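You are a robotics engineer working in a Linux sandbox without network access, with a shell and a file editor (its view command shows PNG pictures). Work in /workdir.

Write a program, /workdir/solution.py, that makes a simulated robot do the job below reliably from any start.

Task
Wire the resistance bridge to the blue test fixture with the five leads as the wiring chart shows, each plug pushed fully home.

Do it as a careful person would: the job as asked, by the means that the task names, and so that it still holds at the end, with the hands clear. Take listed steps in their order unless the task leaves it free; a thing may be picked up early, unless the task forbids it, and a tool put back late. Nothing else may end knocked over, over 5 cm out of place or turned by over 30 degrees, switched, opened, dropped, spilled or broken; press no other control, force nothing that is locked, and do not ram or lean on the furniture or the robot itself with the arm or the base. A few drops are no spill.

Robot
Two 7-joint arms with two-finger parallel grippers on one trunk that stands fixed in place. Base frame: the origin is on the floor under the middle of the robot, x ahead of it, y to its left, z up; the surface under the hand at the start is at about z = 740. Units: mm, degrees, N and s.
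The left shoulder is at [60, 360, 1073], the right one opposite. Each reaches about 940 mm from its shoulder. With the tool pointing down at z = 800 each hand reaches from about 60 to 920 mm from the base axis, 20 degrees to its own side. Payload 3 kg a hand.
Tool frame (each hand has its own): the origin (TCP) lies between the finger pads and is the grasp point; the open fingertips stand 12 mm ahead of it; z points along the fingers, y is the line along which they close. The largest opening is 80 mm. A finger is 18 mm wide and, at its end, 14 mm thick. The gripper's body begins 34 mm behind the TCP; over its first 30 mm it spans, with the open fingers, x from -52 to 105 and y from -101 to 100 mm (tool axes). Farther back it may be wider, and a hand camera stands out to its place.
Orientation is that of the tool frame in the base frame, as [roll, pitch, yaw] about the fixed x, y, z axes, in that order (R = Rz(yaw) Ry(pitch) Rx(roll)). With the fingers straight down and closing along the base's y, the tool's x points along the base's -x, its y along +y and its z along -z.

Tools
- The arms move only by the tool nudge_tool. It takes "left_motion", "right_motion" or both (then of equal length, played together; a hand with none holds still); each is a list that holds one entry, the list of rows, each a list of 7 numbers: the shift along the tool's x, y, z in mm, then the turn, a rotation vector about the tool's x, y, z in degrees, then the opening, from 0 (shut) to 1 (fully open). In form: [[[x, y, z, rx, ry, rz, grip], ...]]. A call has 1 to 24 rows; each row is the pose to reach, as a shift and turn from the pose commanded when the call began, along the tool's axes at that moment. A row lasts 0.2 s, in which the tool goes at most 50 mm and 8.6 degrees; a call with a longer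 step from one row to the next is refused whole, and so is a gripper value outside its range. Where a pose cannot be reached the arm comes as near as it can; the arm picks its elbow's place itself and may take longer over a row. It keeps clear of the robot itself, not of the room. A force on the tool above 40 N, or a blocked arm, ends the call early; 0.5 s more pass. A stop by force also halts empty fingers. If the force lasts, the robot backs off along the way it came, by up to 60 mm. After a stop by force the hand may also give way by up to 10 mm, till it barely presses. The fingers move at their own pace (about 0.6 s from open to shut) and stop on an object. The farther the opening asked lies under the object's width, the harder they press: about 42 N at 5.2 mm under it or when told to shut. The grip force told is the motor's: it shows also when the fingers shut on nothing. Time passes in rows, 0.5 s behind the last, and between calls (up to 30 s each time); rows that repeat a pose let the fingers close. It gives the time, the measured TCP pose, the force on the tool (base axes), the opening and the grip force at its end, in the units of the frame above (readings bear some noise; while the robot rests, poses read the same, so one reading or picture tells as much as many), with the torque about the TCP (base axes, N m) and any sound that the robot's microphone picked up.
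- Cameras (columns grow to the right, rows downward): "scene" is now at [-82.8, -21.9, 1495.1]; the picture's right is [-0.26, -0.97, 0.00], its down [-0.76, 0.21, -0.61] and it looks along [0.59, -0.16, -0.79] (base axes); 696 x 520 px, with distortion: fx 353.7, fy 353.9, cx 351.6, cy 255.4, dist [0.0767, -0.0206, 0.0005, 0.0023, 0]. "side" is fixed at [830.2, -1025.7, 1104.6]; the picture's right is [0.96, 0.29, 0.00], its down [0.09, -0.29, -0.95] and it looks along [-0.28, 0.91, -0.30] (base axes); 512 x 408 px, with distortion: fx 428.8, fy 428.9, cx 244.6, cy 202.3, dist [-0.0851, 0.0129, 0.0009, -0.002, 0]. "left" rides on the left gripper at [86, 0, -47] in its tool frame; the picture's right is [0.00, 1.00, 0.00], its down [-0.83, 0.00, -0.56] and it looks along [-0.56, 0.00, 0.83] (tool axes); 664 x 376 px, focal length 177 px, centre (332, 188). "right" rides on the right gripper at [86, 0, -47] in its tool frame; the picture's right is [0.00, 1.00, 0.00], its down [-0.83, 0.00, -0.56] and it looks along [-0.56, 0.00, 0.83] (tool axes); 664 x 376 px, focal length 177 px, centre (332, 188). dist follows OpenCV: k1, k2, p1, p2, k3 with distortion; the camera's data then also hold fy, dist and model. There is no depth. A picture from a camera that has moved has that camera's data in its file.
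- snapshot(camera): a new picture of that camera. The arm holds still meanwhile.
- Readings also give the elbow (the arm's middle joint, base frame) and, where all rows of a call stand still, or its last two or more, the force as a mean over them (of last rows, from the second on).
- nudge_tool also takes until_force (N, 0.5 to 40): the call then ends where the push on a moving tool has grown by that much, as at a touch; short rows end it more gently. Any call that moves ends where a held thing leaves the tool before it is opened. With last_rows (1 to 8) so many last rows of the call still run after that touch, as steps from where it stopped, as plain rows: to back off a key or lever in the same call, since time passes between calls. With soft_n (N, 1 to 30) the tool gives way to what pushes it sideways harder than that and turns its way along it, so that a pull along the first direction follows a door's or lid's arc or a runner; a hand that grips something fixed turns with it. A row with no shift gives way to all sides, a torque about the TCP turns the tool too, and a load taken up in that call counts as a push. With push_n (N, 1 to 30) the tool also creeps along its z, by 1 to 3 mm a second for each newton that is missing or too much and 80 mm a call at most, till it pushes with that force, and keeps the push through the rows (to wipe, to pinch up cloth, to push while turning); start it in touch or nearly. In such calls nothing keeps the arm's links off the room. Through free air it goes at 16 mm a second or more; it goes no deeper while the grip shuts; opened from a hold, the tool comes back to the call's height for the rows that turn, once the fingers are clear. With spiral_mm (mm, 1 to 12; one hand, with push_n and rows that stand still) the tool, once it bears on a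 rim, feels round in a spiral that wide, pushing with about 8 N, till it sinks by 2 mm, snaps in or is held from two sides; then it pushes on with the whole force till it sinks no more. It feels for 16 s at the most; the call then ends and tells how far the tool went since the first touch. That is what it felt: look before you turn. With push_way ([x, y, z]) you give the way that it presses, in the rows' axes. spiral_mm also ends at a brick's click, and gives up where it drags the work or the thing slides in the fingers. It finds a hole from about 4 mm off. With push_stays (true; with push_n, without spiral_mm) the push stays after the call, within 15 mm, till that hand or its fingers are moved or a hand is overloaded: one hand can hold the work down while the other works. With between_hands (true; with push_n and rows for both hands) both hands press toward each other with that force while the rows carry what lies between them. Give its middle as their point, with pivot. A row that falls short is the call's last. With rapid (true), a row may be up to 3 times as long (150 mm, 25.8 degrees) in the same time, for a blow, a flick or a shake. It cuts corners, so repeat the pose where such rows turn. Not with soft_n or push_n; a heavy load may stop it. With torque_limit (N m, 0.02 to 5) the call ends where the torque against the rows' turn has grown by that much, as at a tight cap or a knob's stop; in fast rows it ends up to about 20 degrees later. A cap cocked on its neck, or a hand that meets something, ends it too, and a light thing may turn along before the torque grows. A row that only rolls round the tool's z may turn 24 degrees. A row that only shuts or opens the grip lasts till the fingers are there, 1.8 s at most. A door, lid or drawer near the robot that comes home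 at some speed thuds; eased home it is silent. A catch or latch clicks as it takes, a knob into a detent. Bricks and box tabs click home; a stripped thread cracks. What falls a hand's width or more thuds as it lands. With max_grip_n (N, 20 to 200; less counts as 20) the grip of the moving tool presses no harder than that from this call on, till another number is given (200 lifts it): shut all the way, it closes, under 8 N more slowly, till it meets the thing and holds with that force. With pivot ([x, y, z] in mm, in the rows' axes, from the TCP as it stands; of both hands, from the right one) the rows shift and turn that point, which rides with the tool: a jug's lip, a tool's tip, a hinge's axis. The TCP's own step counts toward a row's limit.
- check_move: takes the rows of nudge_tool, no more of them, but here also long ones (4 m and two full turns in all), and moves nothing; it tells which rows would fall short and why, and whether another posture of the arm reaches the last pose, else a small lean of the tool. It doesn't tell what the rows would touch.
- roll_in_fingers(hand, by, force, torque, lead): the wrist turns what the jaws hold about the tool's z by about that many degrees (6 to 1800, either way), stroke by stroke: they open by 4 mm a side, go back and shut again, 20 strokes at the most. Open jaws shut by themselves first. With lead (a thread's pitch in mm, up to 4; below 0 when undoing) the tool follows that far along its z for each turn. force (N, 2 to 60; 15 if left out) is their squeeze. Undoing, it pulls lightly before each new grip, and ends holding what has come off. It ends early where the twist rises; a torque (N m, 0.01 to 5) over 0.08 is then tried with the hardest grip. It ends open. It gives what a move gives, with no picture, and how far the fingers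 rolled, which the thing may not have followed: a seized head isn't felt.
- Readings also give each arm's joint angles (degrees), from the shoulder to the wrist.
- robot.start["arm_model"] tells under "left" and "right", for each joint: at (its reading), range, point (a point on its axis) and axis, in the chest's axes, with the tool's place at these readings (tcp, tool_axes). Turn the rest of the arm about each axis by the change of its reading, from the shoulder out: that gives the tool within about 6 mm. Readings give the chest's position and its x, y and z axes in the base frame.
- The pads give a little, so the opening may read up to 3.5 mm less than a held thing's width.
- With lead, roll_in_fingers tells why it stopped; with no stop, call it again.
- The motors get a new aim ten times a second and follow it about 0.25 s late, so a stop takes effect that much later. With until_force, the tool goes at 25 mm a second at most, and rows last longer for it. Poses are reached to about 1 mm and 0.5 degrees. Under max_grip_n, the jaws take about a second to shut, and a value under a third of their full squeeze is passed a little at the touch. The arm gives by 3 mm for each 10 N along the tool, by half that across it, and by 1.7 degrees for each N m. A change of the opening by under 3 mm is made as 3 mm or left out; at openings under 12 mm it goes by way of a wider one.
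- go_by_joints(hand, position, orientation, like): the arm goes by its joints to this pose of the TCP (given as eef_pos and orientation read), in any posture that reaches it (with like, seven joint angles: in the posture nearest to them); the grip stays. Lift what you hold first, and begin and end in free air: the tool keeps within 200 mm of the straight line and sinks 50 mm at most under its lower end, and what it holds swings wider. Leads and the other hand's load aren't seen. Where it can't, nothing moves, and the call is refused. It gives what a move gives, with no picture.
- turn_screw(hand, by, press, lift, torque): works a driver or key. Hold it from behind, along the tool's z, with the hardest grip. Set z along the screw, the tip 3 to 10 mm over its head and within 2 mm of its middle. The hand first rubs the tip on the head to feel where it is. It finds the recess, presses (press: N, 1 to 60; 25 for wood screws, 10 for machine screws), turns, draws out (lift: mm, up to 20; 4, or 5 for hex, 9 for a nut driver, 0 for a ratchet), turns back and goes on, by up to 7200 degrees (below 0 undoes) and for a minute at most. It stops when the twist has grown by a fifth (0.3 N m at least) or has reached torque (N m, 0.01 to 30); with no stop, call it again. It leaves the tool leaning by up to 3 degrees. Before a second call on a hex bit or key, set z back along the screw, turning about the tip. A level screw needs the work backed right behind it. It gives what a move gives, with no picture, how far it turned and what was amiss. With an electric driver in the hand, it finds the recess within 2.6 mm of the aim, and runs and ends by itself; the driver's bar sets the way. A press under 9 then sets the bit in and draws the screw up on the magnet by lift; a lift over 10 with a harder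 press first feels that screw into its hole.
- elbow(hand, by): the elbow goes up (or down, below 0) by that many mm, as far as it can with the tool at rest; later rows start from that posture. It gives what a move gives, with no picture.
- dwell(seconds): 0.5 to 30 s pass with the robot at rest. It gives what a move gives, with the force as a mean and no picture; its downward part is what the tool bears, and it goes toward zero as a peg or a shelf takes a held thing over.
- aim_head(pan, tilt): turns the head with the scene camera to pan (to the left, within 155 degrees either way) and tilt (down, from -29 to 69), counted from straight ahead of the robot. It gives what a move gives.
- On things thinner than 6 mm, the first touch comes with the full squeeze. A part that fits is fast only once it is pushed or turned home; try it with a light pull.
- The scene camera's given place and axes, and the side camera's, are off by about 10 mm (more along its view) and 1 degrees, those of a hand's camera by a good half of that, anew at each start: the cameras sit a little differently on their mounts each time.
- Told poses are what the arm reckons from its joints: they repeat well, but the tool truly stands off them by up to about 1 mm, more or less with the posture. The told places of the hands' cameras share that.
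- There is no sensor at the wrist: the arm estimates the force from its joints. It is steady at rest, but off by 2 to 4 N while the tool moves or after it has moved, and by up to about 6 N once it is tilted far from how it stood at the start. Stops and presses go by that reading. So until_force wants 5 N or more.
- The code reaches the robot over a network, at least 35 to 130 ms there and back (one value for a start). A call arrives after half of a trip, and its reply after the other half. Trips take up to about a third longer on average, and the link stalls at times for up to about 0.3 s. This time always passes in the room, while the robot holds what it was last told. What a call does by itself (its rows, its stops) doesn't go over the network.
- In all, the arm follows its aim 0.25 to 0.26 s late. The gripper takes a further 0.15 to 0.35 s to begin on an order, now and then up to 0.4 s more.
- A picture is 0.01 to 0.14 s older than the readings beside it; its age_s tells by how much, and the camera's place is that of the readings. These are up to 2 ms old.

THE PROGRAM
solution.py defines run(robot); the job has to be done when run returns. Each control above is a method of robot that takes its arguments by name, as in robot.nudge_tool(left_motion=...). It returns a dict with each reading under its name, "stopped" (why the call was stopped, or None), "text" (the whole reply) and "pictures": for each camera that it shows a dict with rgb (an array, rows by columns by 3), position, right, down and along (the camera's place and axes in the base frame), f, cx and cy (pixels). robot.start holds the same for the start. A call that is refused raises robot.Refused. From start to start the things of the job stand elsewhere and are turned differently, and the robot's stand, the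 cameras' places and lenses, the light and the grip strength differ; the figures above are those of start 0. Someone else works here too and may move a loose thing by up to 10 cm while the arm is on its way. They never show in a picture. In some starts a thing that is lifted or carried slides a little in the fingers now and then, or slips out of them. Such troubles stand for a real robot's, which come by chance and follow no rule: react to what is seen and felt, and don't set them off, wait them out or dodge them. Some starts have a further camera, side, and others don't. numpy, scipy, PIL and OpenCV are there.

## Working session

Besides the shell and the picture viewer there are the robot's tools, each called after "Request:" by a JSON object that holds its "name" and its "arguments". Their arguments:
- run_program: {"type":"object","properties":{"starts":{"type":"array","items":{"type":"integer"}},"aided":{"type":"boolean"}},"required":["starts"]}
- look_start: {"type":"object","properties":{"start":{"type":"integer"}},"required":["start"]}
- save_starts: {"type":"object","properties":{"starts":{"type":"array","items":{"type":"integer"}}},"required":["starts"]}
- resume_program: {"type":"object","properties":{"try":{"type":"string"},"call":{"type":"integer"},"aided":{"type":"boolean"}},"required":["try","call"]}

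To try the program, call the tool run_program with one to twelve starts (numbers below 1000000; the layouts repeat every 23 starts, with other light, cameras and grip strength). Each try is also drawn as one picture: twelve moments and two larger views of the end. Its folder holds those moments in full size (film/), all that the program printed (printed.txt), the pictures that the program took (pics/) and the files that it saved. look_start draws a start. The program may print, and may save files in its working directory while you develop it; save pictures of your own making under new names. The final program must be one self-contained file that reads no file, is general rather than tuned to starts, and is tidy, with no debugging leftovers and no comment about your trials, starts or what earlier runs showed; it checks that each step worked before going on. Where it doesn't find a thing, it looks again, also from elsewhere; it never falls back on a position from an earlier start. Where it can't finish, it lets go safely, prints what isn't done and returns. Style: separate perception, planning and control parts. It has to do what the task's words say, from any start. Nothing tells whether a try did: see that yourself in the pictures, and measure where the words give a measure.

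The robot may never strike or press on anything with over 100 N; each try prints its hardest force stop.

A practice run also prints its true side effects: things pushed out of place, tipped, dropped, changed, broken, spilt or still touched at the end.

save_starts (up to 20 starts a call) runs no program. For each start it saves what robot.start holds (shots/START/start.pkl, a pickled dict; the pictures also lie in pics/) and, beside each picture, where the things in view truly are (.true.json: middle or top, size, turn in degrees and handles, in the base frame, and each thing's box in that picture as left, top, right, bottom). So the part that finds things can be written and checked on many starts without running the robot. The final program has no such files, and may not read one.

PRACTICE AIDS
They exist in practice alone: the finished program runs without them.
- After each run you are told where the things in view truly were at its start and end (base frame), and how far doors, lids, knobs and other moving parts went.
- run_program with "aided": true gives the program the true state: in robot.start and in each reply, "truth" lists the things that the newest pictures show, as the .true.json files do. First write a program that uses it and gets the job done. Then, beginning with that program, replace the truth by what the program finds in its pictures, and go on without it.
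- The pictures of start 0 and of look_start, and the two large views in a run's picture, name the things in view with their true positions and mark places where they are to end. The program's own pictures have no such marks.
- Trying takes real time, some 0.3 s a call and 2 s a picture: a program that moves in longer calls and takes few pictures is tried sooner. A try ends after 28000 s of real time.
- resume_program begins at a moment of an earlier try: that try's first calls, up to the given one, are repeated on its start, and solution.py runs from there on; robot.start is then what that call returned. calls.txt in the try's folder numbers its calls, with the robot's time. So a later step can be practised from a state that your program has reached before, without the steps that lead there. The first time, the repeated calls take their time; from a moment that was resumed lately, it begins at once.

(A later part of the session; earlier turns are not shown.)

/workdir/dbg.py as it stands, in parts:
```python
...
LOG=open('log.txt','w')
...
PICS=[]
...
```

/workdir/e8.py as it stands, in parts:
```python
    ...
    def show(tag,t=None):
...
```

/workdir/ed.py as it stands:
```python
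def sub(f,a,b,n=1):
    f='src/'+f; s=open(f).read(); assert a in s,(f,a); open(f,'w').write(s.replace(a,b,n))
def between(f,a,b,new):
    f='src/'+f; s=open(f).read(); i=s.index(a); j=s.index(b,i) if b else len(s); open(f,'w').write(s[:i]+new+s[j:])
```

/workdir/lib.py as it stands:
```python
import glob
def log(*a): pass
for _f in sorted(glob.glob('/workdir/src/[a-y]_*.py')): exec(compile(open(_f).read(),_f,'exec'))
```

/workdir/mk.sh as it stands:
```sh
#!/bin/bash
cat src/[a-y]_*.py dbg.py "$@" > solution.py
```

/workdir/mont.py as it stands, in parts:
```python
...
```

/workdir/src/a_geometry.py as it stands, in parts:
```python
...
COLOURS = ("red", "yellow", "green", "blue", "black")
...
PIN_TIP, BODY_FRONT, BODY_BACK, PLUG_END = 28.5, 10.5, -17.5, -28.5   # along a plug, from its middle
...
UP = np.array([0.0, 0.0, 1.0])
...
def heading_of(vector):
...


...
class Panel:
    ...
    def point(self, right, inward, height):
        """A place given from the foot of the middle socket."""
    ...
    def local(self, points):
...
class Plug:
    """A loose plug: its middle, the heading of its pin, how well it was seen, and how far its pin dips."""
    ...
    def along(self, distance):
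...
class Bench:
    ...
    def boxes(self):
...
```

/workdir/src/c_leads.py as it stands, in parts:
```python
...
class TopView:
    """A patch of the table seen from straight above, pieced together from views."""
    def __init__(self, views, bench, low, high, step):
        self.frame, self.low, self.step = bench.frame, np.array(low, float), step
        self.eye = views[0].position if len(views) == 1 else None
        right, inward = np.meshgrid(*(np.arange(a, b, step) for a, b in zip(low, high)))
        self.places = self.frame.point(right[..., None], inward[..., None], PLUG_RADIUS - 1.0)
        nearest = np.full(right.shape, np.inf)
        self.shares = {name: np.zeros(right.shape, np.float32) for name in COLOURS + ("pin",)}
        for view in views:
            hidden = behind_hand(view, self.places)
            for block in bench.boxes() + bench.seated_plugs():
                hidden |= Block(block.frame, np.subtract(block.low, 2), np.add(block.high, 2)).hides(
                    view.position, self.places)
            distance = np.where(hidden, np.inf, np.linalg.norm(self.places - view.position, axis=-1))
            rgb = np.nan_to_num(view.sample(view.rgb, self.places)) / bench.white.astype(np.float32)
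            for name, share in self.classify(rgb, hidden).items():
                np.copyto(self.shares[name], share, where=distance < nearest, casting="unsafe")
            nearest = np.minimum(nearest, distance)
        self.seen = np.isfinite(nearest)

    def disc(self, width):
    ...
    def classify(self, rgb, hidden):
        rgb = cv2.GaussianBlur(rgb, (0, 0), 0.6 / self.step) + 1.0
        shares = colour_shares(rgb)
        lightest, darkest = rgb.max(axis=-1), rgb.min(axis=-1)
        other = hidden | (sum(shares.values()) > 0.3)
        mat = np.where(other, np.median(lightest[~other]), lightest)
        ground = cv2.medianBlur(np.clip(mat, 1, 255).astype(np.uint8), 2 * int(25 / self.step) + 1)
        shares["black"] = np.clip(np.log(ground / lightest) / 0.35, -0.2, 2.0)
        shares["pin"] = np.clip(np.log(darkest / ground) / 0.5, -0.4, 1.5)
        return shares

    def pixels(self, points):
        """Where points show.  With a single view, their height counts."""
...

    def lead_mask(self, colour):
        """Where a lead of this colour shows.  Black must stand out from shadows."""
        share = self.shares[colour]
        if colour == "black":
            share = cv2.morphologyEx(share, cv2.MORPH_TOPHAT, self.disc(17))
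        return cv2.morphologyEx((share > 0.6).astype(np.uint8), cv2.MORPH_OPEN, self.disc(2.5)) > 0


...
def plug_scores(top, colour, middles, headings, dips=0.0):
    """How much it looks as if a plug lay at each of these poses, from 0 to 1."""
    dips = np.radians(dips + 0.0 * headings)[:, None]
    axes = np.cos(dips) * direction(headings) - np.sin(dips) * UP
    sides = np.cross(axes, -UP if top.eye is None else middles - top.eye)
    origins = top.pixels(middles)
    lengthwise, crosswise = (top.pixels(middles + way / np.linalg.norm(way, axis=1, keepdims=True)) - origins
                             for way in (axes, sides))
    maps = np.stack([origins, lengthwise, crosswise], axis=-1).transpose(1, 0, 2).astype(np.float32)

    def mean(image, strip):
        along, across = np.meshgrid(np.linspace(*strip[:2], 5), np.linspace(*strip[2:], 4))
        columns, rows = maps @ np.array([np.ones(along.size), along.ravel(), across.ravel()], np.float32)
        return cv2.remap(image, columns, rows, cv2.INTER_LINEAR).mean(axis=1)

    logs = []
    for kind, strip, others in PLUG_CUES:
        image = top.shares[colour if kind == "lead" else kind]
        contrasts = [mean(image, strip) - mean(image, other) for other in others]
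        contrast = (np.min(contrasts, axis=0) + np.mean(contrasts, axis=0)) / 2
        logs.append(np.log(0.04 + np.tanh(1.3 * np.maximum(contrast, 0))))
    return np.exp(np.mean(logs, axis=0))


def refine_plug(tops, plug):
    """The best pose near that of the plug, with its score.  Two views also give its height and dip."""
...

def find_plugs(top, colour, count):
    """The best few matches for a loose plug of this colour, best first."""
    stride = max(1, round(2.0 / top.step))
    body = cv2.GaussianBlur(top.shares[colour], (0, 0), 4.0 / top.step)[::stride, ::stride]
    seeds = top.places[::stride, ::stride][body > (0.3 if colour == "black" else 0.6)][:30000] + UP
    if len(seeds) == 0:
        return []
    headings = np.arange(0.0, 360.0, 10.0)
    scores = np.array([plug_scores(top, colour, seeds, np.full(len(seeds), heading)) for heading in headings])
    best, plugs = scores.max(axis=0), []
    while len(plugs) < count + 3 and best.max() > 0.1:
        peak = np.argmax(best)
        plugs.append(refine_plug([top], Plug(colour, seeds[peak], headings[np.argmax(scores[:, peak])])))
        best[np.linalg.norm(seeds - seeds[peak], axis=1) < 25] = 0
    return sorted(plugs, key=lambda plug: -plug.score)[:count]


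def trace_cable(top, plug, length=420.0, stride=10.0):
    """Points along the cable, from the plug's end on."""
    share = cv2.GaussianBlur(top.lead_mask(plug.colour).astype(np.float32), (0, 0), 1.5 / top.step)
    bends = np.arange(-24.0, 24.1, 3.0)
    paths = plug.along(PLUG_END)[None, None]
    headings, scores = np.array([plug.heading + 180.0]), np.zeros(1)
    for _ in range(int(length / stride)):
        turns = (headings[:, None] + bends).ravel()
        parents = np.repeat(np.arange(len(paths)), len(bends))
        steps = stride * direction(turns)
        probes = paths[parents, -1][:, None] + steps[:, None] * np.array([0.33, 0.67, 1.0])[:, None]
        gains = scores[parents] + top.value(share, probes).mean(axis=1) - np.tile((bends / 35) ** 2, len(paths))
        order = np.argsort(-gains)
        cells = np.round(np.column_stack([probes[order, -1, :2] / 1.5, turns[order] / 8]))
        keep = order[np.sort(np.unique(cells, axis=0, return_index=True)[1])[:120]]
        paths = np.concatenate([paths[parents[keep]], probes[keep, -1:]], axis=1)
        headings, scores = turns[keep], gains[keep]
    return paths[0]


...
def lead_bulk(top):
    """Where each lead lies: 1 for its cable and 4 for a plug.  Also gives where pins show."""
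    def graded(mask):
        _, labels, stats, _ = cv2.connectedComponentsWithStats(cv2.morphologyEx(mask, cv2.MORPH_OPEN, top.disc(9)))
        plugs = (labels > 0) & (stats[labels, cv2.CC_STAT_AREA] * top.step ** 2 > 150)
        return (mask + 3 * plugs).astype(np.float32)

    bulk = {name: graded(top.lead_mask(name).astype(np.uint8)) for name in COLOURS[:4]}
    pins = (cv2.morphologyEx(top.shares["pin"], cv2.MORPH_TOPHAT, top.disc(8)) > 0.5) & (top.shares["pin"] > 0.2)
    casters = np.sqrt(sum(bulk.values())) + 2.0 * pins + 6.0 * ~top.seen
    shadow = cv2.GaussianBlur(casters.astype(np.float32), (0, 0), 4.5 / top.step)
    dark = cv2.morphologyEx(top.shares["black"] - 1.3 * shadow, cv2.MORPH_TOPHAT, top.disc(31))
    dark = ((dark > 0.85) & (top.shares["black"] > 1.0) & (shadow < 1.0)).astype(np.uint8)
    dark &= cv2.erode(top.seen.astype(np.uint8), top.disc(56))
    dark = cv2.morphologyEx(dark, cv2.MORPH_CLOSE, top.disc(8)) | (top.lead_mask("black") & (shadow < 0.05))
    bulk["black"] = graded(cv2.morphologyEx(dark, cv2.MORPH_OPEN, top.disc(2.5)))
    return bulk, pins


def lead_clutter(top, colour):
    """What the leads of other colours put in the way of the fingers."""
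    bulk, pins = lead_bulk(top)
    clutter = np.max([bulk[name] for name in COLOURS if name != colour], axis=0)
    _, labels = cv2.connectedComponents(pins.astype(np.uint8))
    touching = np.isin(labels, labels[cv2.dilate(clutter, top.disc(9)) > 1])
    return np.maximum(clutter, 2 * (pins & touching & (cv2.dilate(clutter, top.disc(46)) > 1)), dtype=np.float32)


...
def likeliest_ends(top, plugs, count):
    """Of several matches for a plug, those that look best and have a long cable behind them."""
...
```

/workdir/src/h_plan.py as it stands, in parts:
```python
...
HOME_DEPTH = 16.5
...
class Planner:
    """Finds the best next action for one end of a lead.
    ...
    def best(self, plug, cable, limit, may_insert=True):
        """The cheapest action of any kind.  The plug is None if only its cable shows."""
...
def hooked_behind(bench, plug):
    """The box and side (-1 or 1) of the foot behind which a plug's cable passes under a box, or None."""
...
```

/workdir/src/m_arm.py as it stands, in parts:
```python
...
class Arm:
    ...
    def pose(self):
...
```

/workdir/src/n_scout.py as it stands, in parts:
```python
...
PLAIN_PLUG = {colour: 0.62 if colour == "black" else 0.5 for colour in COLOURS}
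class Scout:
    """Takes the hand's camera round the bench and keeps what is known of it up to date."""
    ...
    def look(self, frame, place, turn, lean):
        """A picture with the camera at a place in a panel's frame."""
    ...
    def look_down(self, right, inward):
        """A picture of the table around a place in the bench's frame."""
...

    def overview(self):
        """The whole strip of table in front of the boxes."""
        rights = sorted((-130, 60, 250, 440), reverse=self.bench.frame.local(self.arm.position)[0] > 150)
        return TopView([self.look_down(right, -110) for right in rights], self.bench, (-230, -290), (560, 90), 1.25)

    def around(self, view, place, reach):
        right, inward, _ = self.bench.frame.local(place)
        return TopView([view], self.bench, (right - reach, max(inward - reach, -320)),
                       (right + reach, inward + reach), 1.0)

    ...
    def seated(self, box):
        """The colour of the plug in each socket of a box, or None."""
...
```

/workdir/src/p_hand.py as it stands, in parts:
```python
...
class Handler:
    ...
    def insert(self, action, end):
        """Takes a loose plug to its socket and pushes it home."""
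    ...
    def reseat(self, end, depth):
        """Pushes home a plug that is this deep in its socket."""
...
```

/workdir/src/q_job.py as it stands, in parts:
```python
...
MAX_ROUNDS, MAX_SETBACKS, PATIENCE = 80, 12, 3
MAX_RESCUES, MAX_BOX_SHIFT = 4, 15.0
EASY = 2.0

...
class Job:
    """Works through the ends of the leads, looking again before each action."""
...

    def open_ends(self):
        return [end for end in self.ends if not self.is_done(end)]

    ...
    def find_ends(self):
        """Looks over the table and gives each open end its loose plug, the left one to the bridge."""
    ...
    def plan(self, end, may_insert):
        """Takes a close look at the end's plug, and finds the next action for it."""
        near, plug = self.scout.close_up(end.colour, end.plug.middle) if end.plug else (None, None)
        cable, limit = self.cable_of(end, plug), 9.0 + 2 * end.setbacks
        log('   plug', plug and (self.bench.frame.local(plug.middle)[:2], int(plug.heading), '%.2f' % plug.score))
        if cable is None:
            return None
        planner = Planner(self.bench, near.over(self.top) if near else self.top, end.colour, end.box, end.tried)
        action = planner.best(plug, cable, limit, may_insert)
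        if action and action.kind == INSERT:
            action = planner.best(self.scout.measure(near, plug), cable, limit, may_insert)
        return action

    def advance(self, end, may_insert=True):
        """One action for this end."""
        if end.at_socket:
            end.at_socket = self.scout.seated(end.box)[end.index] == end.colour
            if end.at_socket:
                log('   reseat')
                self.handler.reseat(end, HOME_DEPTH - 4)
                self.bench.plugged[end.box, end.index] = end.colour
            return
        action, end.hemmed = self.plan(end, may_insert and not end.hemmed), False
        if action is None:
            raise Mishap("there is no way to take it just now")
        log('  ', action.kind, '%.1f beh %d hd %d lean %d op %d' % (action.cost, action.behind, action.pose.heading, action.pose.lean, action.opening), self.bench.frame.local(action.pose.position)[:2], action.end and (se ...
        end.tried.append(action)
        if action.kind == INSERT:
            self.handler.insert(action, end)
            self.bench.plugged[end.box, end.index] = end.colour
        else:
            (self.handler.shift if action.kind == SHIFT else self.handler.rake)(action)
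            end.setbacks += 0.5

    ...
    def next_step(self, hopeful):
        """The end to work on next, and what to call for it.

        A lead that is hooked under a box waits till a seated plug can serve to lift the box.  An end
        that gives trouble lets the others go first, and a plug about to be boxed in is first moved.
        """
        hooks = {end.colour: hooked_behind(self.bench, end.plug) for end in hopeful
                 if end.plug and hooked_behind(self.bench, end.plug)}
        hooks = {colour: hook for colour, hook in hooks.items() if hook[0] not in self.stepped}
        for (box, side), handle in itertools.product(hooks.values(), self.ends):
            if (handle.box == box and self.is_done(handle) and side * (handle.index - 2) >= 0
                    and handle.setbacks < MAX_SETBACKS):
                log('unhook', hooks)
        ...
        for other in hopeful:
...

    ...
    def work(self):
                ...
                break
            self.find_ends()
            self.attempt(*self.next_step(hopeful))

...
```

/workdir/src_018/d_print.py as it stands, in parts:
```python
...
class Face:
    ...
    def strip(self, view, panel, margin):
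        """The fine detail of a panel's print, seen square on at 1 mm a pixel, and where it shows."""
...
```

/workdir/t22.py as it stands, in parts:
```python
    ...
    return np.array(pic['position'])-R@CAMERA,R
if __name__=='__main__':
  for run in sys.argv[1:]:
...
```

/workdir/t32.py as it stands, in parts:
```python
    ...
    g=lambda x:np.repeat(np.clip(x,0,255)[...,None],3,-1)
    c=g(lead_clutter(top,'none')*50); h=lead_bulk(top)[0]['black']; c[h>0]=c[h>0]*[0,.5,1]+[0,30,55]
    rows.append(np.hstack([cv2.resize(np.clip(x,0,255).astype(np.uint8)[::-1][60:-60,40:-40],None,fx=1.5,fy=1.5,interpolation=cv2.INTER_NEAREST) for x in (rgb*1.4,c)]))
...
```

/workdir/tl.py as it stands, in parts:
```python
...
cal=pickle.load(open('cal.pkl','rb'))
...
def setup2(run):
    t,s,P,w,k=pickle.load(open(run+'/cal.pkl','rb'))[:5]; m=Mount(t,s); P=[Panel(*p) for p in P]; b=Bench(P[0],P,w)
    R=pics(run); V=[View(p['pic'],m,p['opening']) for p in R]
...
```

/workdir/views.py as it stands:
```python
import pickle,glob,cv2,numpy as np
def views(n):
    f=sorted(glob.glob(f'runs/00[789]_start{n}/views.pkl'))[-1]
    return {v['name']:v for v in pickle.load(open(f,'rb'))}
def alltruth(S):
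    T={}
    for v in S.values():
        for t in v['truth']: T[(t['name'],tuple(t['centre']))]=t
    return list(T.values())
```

```bash
cd /workdir && cat > /tmp/p1.py <<'E'
from ed import *
sub('c_leads.py','self.frame, self.low, self.step = bench.frame, np.array(low, float), step','self.views, self.frame, self.low, self.step = views, bench.frame, np.array(low, float), step')
between('n_scout.py','    def overview','    def around','''    def strip(self, views):
        """The whole strip of table in front of the boxes."""
        return TopView(views, self.bench, (-230, -290), (560, 90), 1.25)

    def overview(self):
        rights = sorted((-130, 60, 250, 440), reverse=self.bench.frame.local(self.arm.position)[0] > 150)
        return self.strip([self.look_down(right, -110) for right in rights])

''')
sub('q_job.py','''        planner = Planner(self.bench, near.over(self.top) if near else self.top, end.colour, end.box, end.tried)
''','''        top = self.scout.strip(self.top.views + near.views) if near else self.top
        planner = Planner(self.bench, top, end.colour, end.box, end.tried)
''')
between('q_job.py','    def advance','        action, end.hemmed','''    def recover(self, end):
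        """Pushes home a plug that has been left in its socket, if it is there."""
        end.at_socket = self.scout.seated(end.box)[end.index] == end.colour
        if end.at_socket:
            log('   reseat')
            self.handler.reseat(end, HOME_DEPTH - 4)
            self.mark_done(end)

    def advance(self, end, may_insert=True):
        """One action for an end whose plug lies loose."""
''')
sub('q_job.py','''            self.handler.insert(action, end)
            self.bench.plugged[end.box, end.index] = end.colour
''','''            self.handler.insert(action, end)
            self.mark_done(end)
''')
sub('q_job.py','''    def open_ends(self):''','''    def mark_done(self, end):
        self.bench.plugged[end.box, end.index] = end.colour
        end.at_socket = False

    def open_ends(self):''')
sub('q_job.py','''        hooks = {end.colour: hooked''','''        for end in hopeful:
            if end.at_socket:
                return end, self.recover
        self.find_ends()
        hooks = {end.colour: hooked''')
sub('q_job.py','''            self.find_ends()
            self.attempt(''','''            self.attempt(''')
sub('q_job.py','MAX_RESCUES, MAX_BOX_SHIFT = 4, 15.0\nEASY = 2.0','MAX_RESCUES = 4')
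E
PYTHONPATH=. python /tmp/p1.py
cat > dbg2.py <<'E'
# ---- development wrappers ----
_survey=Scout.survey
def survey(self):
    _survey(self); pickle.dump((self.mount.turn,self.mount.shift,[(p.middle,p.heading) for p in self.bench.panels],self.bench.white,len(PICS)),open('cal.pkl','wb'))
    log('mount',self.mount.turn,self.mount.shift,[(p.middle,round(float(p.heading),1)) for p in self.bench.panels])
Scout.survey=survey
_attempt=Job.attempt
def attempt(self,end,step):
    LOG.write('#p%d c%d '%(len(PICS),CALLS[0]))
    with open('state.pkl','ab') as f: pickle.dump((len(PICS),CALLS[0],[(p.middle,p.heading) for p in self.bench.panels],dict(self.bench.plugged),self.handler.aim),f)
    return _attempt(self,end,step)
Job.attempt=attempt
CALLS=[0]
_run=run
class Counted:
    def __init__(s,r): s.r=r
    def __getattr__(s,k):
        v=getattr(s.r,k)
        if k in('start','Refused'): return v
        def f(**kw): CALLS[0]+=1; return v(**kw)
        return f
def run(robot):
    t=time.time(); _run(Counted(robot)); log('END wall %.0f'%(time.time()-t))
_inspect=Job.inspect
def inspect(self):
    _inspect(self)
    for box in (0,1): self.scout.look(self.bench.panels[box],(-35,-45,185),90,-10)
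Job.inspect=inspect
E
cat > t33.py <<'E'
# offline: plan on recorded pictures.  run first-overview-pic close-pic colour box
from tl import *
run,i,j,col,box=sys.argv[1:6]; R,V,b,k=setup2('runs/'+run); i=int(i); j=int(j); box=int(box)
for a in sys.argv[6:]: b.plugged[int(a[0]),int(a[1])]='x'
t=time.time(); top=TopView(V[i:i+4]+[V[j]],b,(-230,-290),(560,90),1.25); print(time.time()-t)
t=time.time(); P={c:likeliest_ends(top,[p for p in find_plugs(top,c,5) if p.score>PLAIN_PLUG[c]-.1],2) for c in COLOURS}; print(time.time()-t)
for c in P: print(c,[(b.frame.local(p.middle)[:2],int(p.heading),round(p.score,2),hooked_behind(b,p)) for p in P[c]])
plug=sorted(P[col],key=lambda p:b.frame.local(p.middle)[0])[-box]
t=time.time(); pl=Planner(b,top,col,box,[]); cable=trace_cable(top,plug)
for n in range(5):
    a=pl.best(plug,cable,11); 
    if not a: break
    print(a.kind,'%.1f beh %d hd %d lean %d op %d'%(a.cost,a.behind,a.pose.heading,a.pose.lean,a.opening),b.frame.local(a.pose.position)[:2],a.end and b.frame.local(a.end.position)[:2],'%.1fs'%(time.time()-t)); pl.tried.append(a)
E
python t33.py 018_start92 35 39 yellow 1 04; python t33.py 018_start109 8 8 green 0;  python t33.py 018_start105 8 8 green 1; python t33.py 018_start92 77 76 green 0 04 03 10 11
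```

```text
0.554332971572876
0.9404106140136719
red [(array([ 361. , -164.5]), -42, 0.9, None), (array([-154.6, -194.9]), 138, 0.87, None)]
yellow [(array([-138. , -159.6]), 140, 0.88, None), (array([371.3, -99.3]), -25, 0.88, None)]
green [(array([421.5, -54.7]), -48, 0.9, None), (array([-93.1, -25.9]), 131, 0.88, None)]
blue [(array([ -78.1, -228.9]), 134, 0.88, None), (array([ 434.9, -245.7]), -48, 0.86, None)]
black [(array([ 392.9, -109.4]), -39, 0.95, None), (array([ 135.3, -212.9]), -72, 0.55, None)]
shift 4.6 beh 38 hd -23 lean 20 op 16 [ 335.2 -112.5] [ 326.1 -198. ] 0.3s
shift 4.7 beh 58 hd -23 lean 0 op 16 [ 316.6 -119.8] [ 306.4 -194.1] 0.6s
shift 5.8 beh 38 hd -8 lean 0 op 17 [ 335.2 -112.5] [ 326.1 -198. ] 0.8s
shift 6.2 beh 58 hd -38 lean 0 op 17 [ 316.6 -119.8] [ 306.4 -194.1] 1.0s
shift 6.4 beh 78 hd -23 lean 0 op 16 [ 298.2 -127.7] [ 294.5 -191.5] 1.2s
0.4582209587097168
0.96640944480896
red [(array([-110.5, -193.2]), 132, 0.89, None), (array([ 404.7, -213.9]), -48, 0.87, None)]
yellow [(array([350.9, -92. ]), -42, 0.9, None), (array([-167. , -120.2]), 138, 0.87, None)]
green [(array([351.1, -32.4]), -54, 0.88, None), (array([-161.2,   44.2]), 124, 0.75, (0, -1))]
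blue [(array([ -38.7, -230.9]), 122, 0.87, None), (array([ 452.5, -157.8]), -48, 0.88, None)]
black [(array([ 375.9, -148.2]), -49, 0.66, None), (array([ 336.1, -151.4]), -47, 0.56, None)]
shift 8.2 beh -20 hd -55 lean 0 op 16 [-180.8   48. ] [ -50.8 -191.5] 0.4s
shift 9.4 beh -5 hd -55 lean 12 op 22 [-166.1   45.2] [ -81.3 -163.5] 0.8s
shift 9.5 beh -20 hd -70 lean 12 op 17 [-180.8   48. ] [ -50.8 -191.5] 1.1s
shift 9.7 beh 10 hd -55 lean 26 op 22 [-151.3   42.4] [ -68.2 -156.3] 1.4s
shift 10.4 beh -20 hd -55 lean 0 op 16 [-180.8   48. ] [ -50.8 -191.5] 1.7s
0.4404330253601074
0.8662564754486084
red [(array([ 379.5, -180.7]), -47, 0.89, None), (array([-136., -171.]), 134, 0.87, None)]
yellow [(array([385.1, -96. ]), -45, 0.9, None), (array([-130.6,  -96.1]), 134, 0.86, None)]
green [(array([-89. , -28.9]), 140, 0.9, None), (array([423.6,  21.8]), -38, 0.84, (1, 1))]
blue [(array([ 375. , -226.2]), -47, 0.89, None), (array([-140.1, -211.3]), 134, 0.88, None)]
black [(array([ 393.5, -142.7]), -48, 0.84, None), (array([-183.1, -267.7]), 113, 0.72, None)]
0.8645787239074707
0.8928647041320801
red [(array([ -84.4, -189.4]), 132, 0.89, None)]
yellow [(array([ 354.2, -113.3]), -19, 0.89, None), (array([-152. , -153.9]), 128, 0.85, None)]
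green [(array([420.5, -54.4]), -48, 0.9, None), (array([-94.8, -26.6]), 131, 0.85, None)]
blue [(array([ 359.2, -243.5]), -33, 0.87, None), (array([ 344.5, -249.8]), 163, 0.48, None)]
black [(array([ 376.6, -131.8]), -52, 0.88, None), (array([ 140.6, -219.9]), -52, 0.58, None)]
```

```bash
cd /workdir && cat > t34.py <<'E'
from tl import *
from multiprocessing import Pool
def job(run):
    R,V,b,k=setup2(run); out=[]; i=0; last=None
    while i<len(R)-3:
        us=[b.frame.local(V[j].position) for j in range(i,i+4)]
        if all(abs(u[1]+110)<45 and abs(u[2]-185)<8 for u in us) and all(abs(abs(a[0]-c[0])-190)<45 for a,c in zip(us,us[1:])):
            T={}
            for j in range(i,i+4):
                for t in R[j]['truth']:
                    if 'banana' in t['name']: T[(t['name'].split()[0],)+tuple(np.round(np.array(t['centre'])/4))]=np.array(t['centre'],float)
            b.plugged={}
            for key,c in T.items():
                if c[2]>770:
                    for n,p in enumerate(b.panels):
                        x=p.local(c)
                        if abs(x[0])<110: b.plugged[n,int(np.clip(round(x[0]/42)+2,0,4))]=key[0]
            sig=sorted(T)
            if sig!=last:
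                last=sig; top=TopView(V[i:i+4],b,(-230,-290),(560,90),1.25)
                for col in COLOURS:
                    L=[]
                    for key,c in T.items():
                        if key[0]==col and c[2]<765 and all(np.linalg.norm(c-x)>8 for x in L): L.append(c)
                    if not L: continue
                    C=find_plugs(top,col,5); P=likeliest_ends(top,[p for p in C if p.score>PLAIN_PLUG[col]-.1],len(L))
                    for c in L:
                        ok=any(np.linalg.norm(p.middle-c)<9 for p in P)
                        out.append((col,ok,run[5:],i,b.frame.local(c)[:2],[round(p.score,2) for p in C if np.linalg.norm(p.middle-c)<9],[(b.frame.local(p.middle)[:2].astype(int),round(p.score,2)) for p in P if all(np.linalg.norm(p.middle-x)>9 for x in L)]))
            i+=4
        else: i+=1
    return out
if __name__=='__main__':
    runs=[r for a in sys.argv[1:] for r in glob.glob('runs/'+a+'*') if glob.glob(r+'/cal.pkl')]
    O=sum(Pool(6).map(job,runs),[])
    for col in COLOURS: print(col,sum(o[1] for o in O if o[0]==col),sum(o[0]==col for o in O))
    for o in [o for o in O if not o[1]][:40]: print(str(o[:1]+o[2:]).replace('array',''))
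E
nproc; time python t34.py 018 017 016
```

```text
2
red 69 69
yellow 70 70
green 97 99
blue 62 62
black 51 55
('black', '018_start97', 34, ([ 292.4, -150. ]), [0.57], [(([ 140, -251]), 0.72)])
('black', '018_start105', 8, ([-121.1, -130.1]), [], [(([-183, -267]), 0.72)])
('black', '018_start109', 8, ([-145.9, -150.9]), [], [(([ 336, -151]), 0.56)])
('green', '018_start109', 56, ([160.1, -11.1]), [], [(([146,  -7]), 0.47)])
('black', '018_start114', 38, ([ 330.9, -154.2]), [0.68], [(([ 127, -253]), 0.65)])
('green', '017_start73', 91, ([280.1, -63.8]), [], [(([280, -58]), 0.52)])
real	1m5.016s
user	1m48.909s
sys	0m8.495s
```

```bash
cd /workdir && cat > t35.py <<'E'
from tl import *
ims=[]
for run,i,u,v,hd in (('018_start105',8,-121,-130,134),('018_start109',8,-146,-151,136),('018_start97',34,292,-150,-10),('018_start114',38,331,-154,-22)):
    R,V,b,k=setup2('runs/'+run); top=TopView(V[i:i+4],b,(-230,-290),(560,90),1.25)
    p=refine_plug([top],Plug('black',b.frame.point(u,v,6.5),hd)); print(p.score,b.frame.local(p.middle),p.heading)
    C=find_plugs(top,'black',8); print([(b.frame.local(p.middle)[:2].astype(int).tolist(),round(p.score,2)) for p in C])
    im=np.repeat(np.clip(top.shares['black']*120,0,255)[...,None],3,-1); im[...,2]=np.maximum(im[...,2],top.shares['pin']*255).clip(0,255); im=im.astype(np.uint8)
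    for p in C:
        a,c=top.pixels(p.along(-17.5)),top.pixels(p.along(28.5)); cv2.line(im,tuple(np.round(a).astype(int)),tuple(np.round(c).astype(int)),(0,255,0),1)
    ims.append(im[::-1])
cv2.imwrite('v/a.png',np.vstack([np.hstack(ims[:2]),np.hstack(ims[2:])]))
E
python t35.py
```

```text
0.7536546587944031 [-122.1 -131.5    6.5] 135.3
[([393, -142], 0.84), ([-183, -267], 0.72), ([141, 63], 0.54), ([-100, -132], 0.5), ([136, 38], 0.5), ([-17, -125], 0.47), ([-133, -129], 0.46), ([-73, -11], 0.45)]
0.5857499837875366 [-146.  -151.3    6.5] 137.3
[([375, -148], 0.66), ([-218, -190], 0.65), ([336, -151], 0.56), ([-124, -151], 0.55), ([135, 46], 0.54), ([-146, -141], 0.54), ([-127, 23], 0.53), ([302, -154], 0.5)]
0.5739668011665344 [ 289.7 -147.4    6.5] -9.099999999999994
[([141, -251], 0.72), ([167, -249], 0.61), ([93, -247], 0.58), ([289, -147], 0.57), ([223, -226], 0.56), ([-217, -236], 0.55), ([357, -221], 0.5), ([57, -135], 0.48)]
0.6794065237045288 [ 331.4 -148.6    6.5] -6.299999999999983
[([331, -148], 0.68), ([127, -253], 0.65), ([86, -231], 0.64), ([-216, -221], 0.62), ([287, -198], 0.61), ([-216, -240], 0.59), ([307, -166], 0.55), ([184, -244], 0.55)]
```

View /workdir/v/a.png

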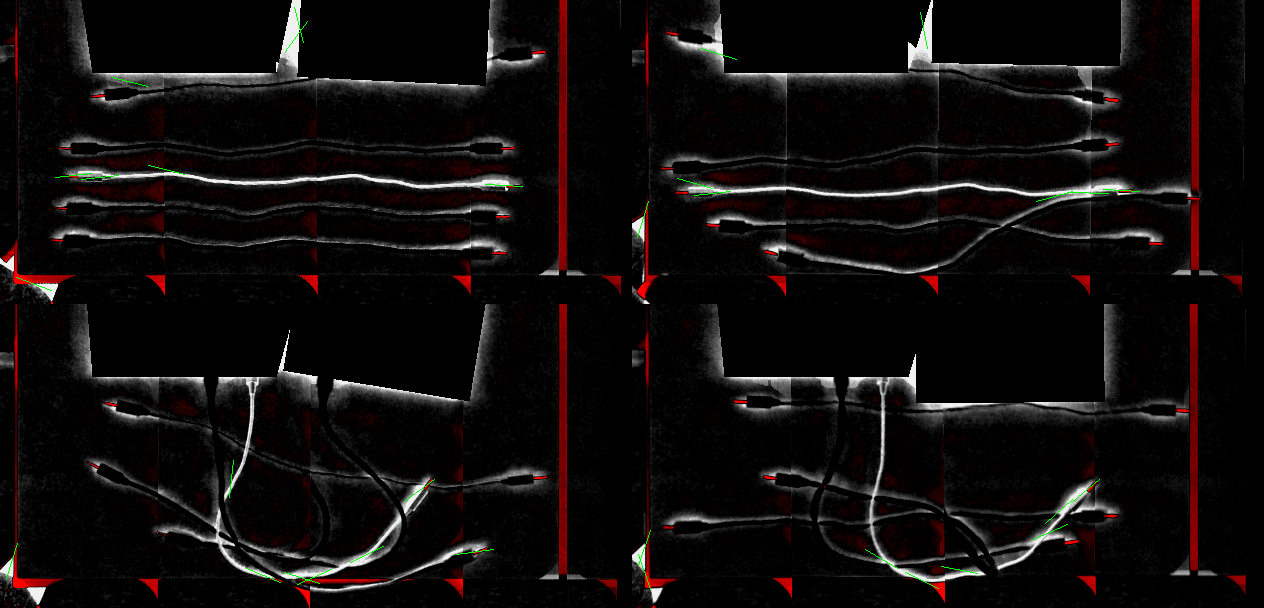

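```bash
cd /workdir && cat > /tmp/p1.py <<'E'
from ed import *
sub('c_leads.py','''        contrast = (np.min(contrasts, axis=0) + np.mean(contrasts, axis=0)) / 2
''','''        contrast = np.min(contrasts, axis=0)
        if kind == "lead":
            contrast = (contrast + np.mean(contrasts, axis=0)) / 2
''')
sub('c_leads.py','''    def lead_mask(self, colour):''','''    def pin_mask(self):
        share = self.shares["pin"]
        return (cv2.morphologyEx(share, cv2.MORPH_TOPHAT, self.disc(8)) > 0.4) & (share > 0.15)

    def lead_mask(self, colour):''')
between('c_leads.py','def find_plugs','def trace_cable','''def guesses_by_body(top, colour, count):
    """Coarse matches for a plug, searched wherever its colour is thick."""
    stride = max(1, round(2.0 / top.step))
    body = cv2.GaussianBlur(top.shares[colour], (0, 0), 4.0 / top.step)[::stride, ::stride]
    seeds = top.places[::stride, ::stride][body > (0.3 if colour == "black" else 0.6)][:30000] + UP
    if len(seeds) == 0:
        return
    headings = np.arange(0.0, 360.0, 10.0)
    scores = np.array([plug_scores(top, colour, seeds, np.full(len(seeds), heading)) for heading in headings])
    best = scores.max(axis=0)
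    for _ in range(count):
        peak = np.argmax(best)
        if best[peak] > 0.1:
            yield Plug(colour, seeds[peak], headings[np.argmax(scores[:, peak])])
        best[np.linalg.norm(seeds - seeds[peak], axis=1) < 25] = 0


def guesses_by_pin(top, colour):
    """A plug at either end of each bright streak that could be a pin."""
    count, labels = cv2.connectedComponents(top.pin_mask().astype(np.uint8))
    for label in np.nonzero(np.bincount(labels.ravel())[1:] * top.step ** 2 > 18)[0] + 1:
        places = top.places[labels == label]
        middle = places.mean(axis=0)
        axis = np.linalg.svd(places - middle, full_matrices=False)[2][0]
        if 8 < np.ptp(places @ axis) < 24:
            for way in (axis, -axis):
                yield Plug(colour, middle - (PIN_TIP + BODY_FRONT) / 2 * way + UP, heading_of(way))


def find_plugs(top, colour, count):
    """The best few matches for a loose plug of this colour, best first."""
    guesses = itertools.chain(guesses_by_body(top, colour, count + 3), guesses_by_pin(top, colour))
    plugs = []
    for plug in sorted((refine_plug([top], guess) for guess in guesses), key=lambda plug: -plug.score):
        if all(np.linalg.norm(plug.middle - better.middle) > 18 for better in plugs):
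            plugs.append(plug)
    return plugs[:count]


''')
sub('c_leads.py','count, labels = cv2.connectedComponents(top.pin','_, labels = cv2.connectedComponents(top.pin')
sub('c_leads.py','''    pins = (cv2.morphologyEx(top.shares["pin"], cv2.MORPH_TOPHAT, top.disc(8)) > 0.5) & (top.shares["pin"] > 0.2)
    casters = np.sqrt(sum(bulk.values())) + 2.0 * pins''','''    casters = np.sqrt(sum(bulk.values())) + 2.0 * top.pin_mask()''')
sub('c_leads.py','    return bulk, pins\n','    return bulk\n')
sub('c_leads.py','bulk, pins = lead_bulk(top)','bulk, pins = lead_bulk(top), top.pin_mask()')
sub('c_leads.py','  Also gives where pins show.','')
E
PYTHONPATH=. python /tmp/p1.py; sed -i 's/lead_bulk(top)\[0\]/lead_bulk(top)/' t32.py; sed -i 's/Pool(6)/Pool(2)/' t34.py; python t35.py; time python t34.py 018 017 016
```

```text
0.7518542408943176 [-122.1 -131.5    6.5] 135.3
[([393, -142], 0.84), ([-122, -131], 0.75), ([-183, -267], 0.72), ([-100, -132], 0.48), ([130, 30], 0.47), ([140, 62], 0.47), ([-73, -11], 0.45), ([373, -213], 0.45)]
0.5833988189697266 [-146.  -151.3    6.5] 137.3
[([375, -148], 0.65), ([-218, -190], 0.64), ([-145, -151], 0.58), ([336, -151], 0.56), ([-125, -151], 0.54), ([135, 27], 0.5), ([302, -154], 0.5), ([-126, 26], 0.49)]
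0.5728489756584167 [ 289.6 -147.4    6.5] -8.799999999999983
[([293, -150], 0.84), ([141, -251], 0.72), ([167, -249], 0.61), ([93, -247], 0.56), ([223, -226], 0.56), ([43, -211], 0.54), ([-216, -236], 0.54), ([357, -221], 0.49)]
0.6791398525238037 [ 331.5 -148.5    6.5] -6.299999999999983
[([331, -148], 0.68), ([130, -253], 0.65), ([86, -231], 0.64), ([-216, -221], 0.62), ([287, -197], 0.59), ([-216, -239], 0.59), ([307, -166], 0.55), ([197, -244], 0.5)]
red 69 69
yellow 70 70
green 97 99
blue 62 62
black 55 55
('green', '018_start109', 35, ([193.3, -18.8]), [0.61], [(([-118,  -96]), 0.51)])
('green', '017_start73', 91, ([280.1, -63.8]), [], [(([280, -58]), 0.52)])
real	1m19.187s
user	2m29.953s
sys	0m5.055s
```

```bash
cd /workdir && cat > /tmp/p1.py <<'E'
from ed import *
sub('c_leads.py','''        shares["pin"] = np.clip(np.log(darkest / ground) / 0.5, -0.4, 1.5)
''','''        light, long = np.clip(np.log(darkest / ground) / 0.5, -0.4, 1.5), np.ones((1, int(35 / self.step)), np.uint8)
        edges = np.maximum(*(cv2.morphologyEx(light, cv2.MORPH_OPEN, line) for line in (long, long.T)))
        shares["pin"] = light - np.maximum(edges, 0)
''')
E
PYTHONPATH=. python /tmp/p1.py; python t35.py; python t34.py 018; ./mk.sh dbg2.py; python -m pyflakes solution.py 2>&1 | head
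```

```text
0.7518542408943176 [-122.1 -131.5    6.5] 135.3
[([393, -142], 0.84), ([-122, -131], 0.75), ([-183, -267], 0.69), ([-100, -132], 0.48), ([130, 30], 0.47), ([140, 62], 0.47), ([-73, -11], 0.45), ([373, -213], 0.45)]
0.5833988189697266 [-146.  -151.3    6.5] 137.3
[([375, -148], 0.65), ([-145, -151], 0.58), ([336, -151], 0.56), ([-125, -151], 0.54), ([-222, -209], 0.54), ([135, 27], 0.5), ([302, -154], 0.5), ([-126, 26], 0.49)]
0.5728489756584167 [ 289.6 -147.4    6.5] -8.799999999999983
[([293, -150], 0.84), ([138, -251], 0.7), ([167, -249], 0.62), ([93, -247], 0.56), ([218, -235], 0.55), ([43, -211], 0.54), ([357, -221], 0.49), ([84, -14], 0.49)]
0.6791398525238037 [ 331.5 -148.5    6.5] -6.299999999999983
[([331, -148], 0.68), ([130, -253], 0.65), ([86, -231], 0.64), ([287, -197], 0.59), ([-216, -239], 0.57), ([307, -166], 0.55), ([197, -244], 0.5), ([234, -231], 0.48)]
red 55 55
yellow 58 58
green 78 79
blue 51 51
black 42 42
('green', '018_start109', 35, ([193.3, -18.8]), [0.61], [(([-118,  -96]), 0.51)])
python3.13: No module named pyflakes
```

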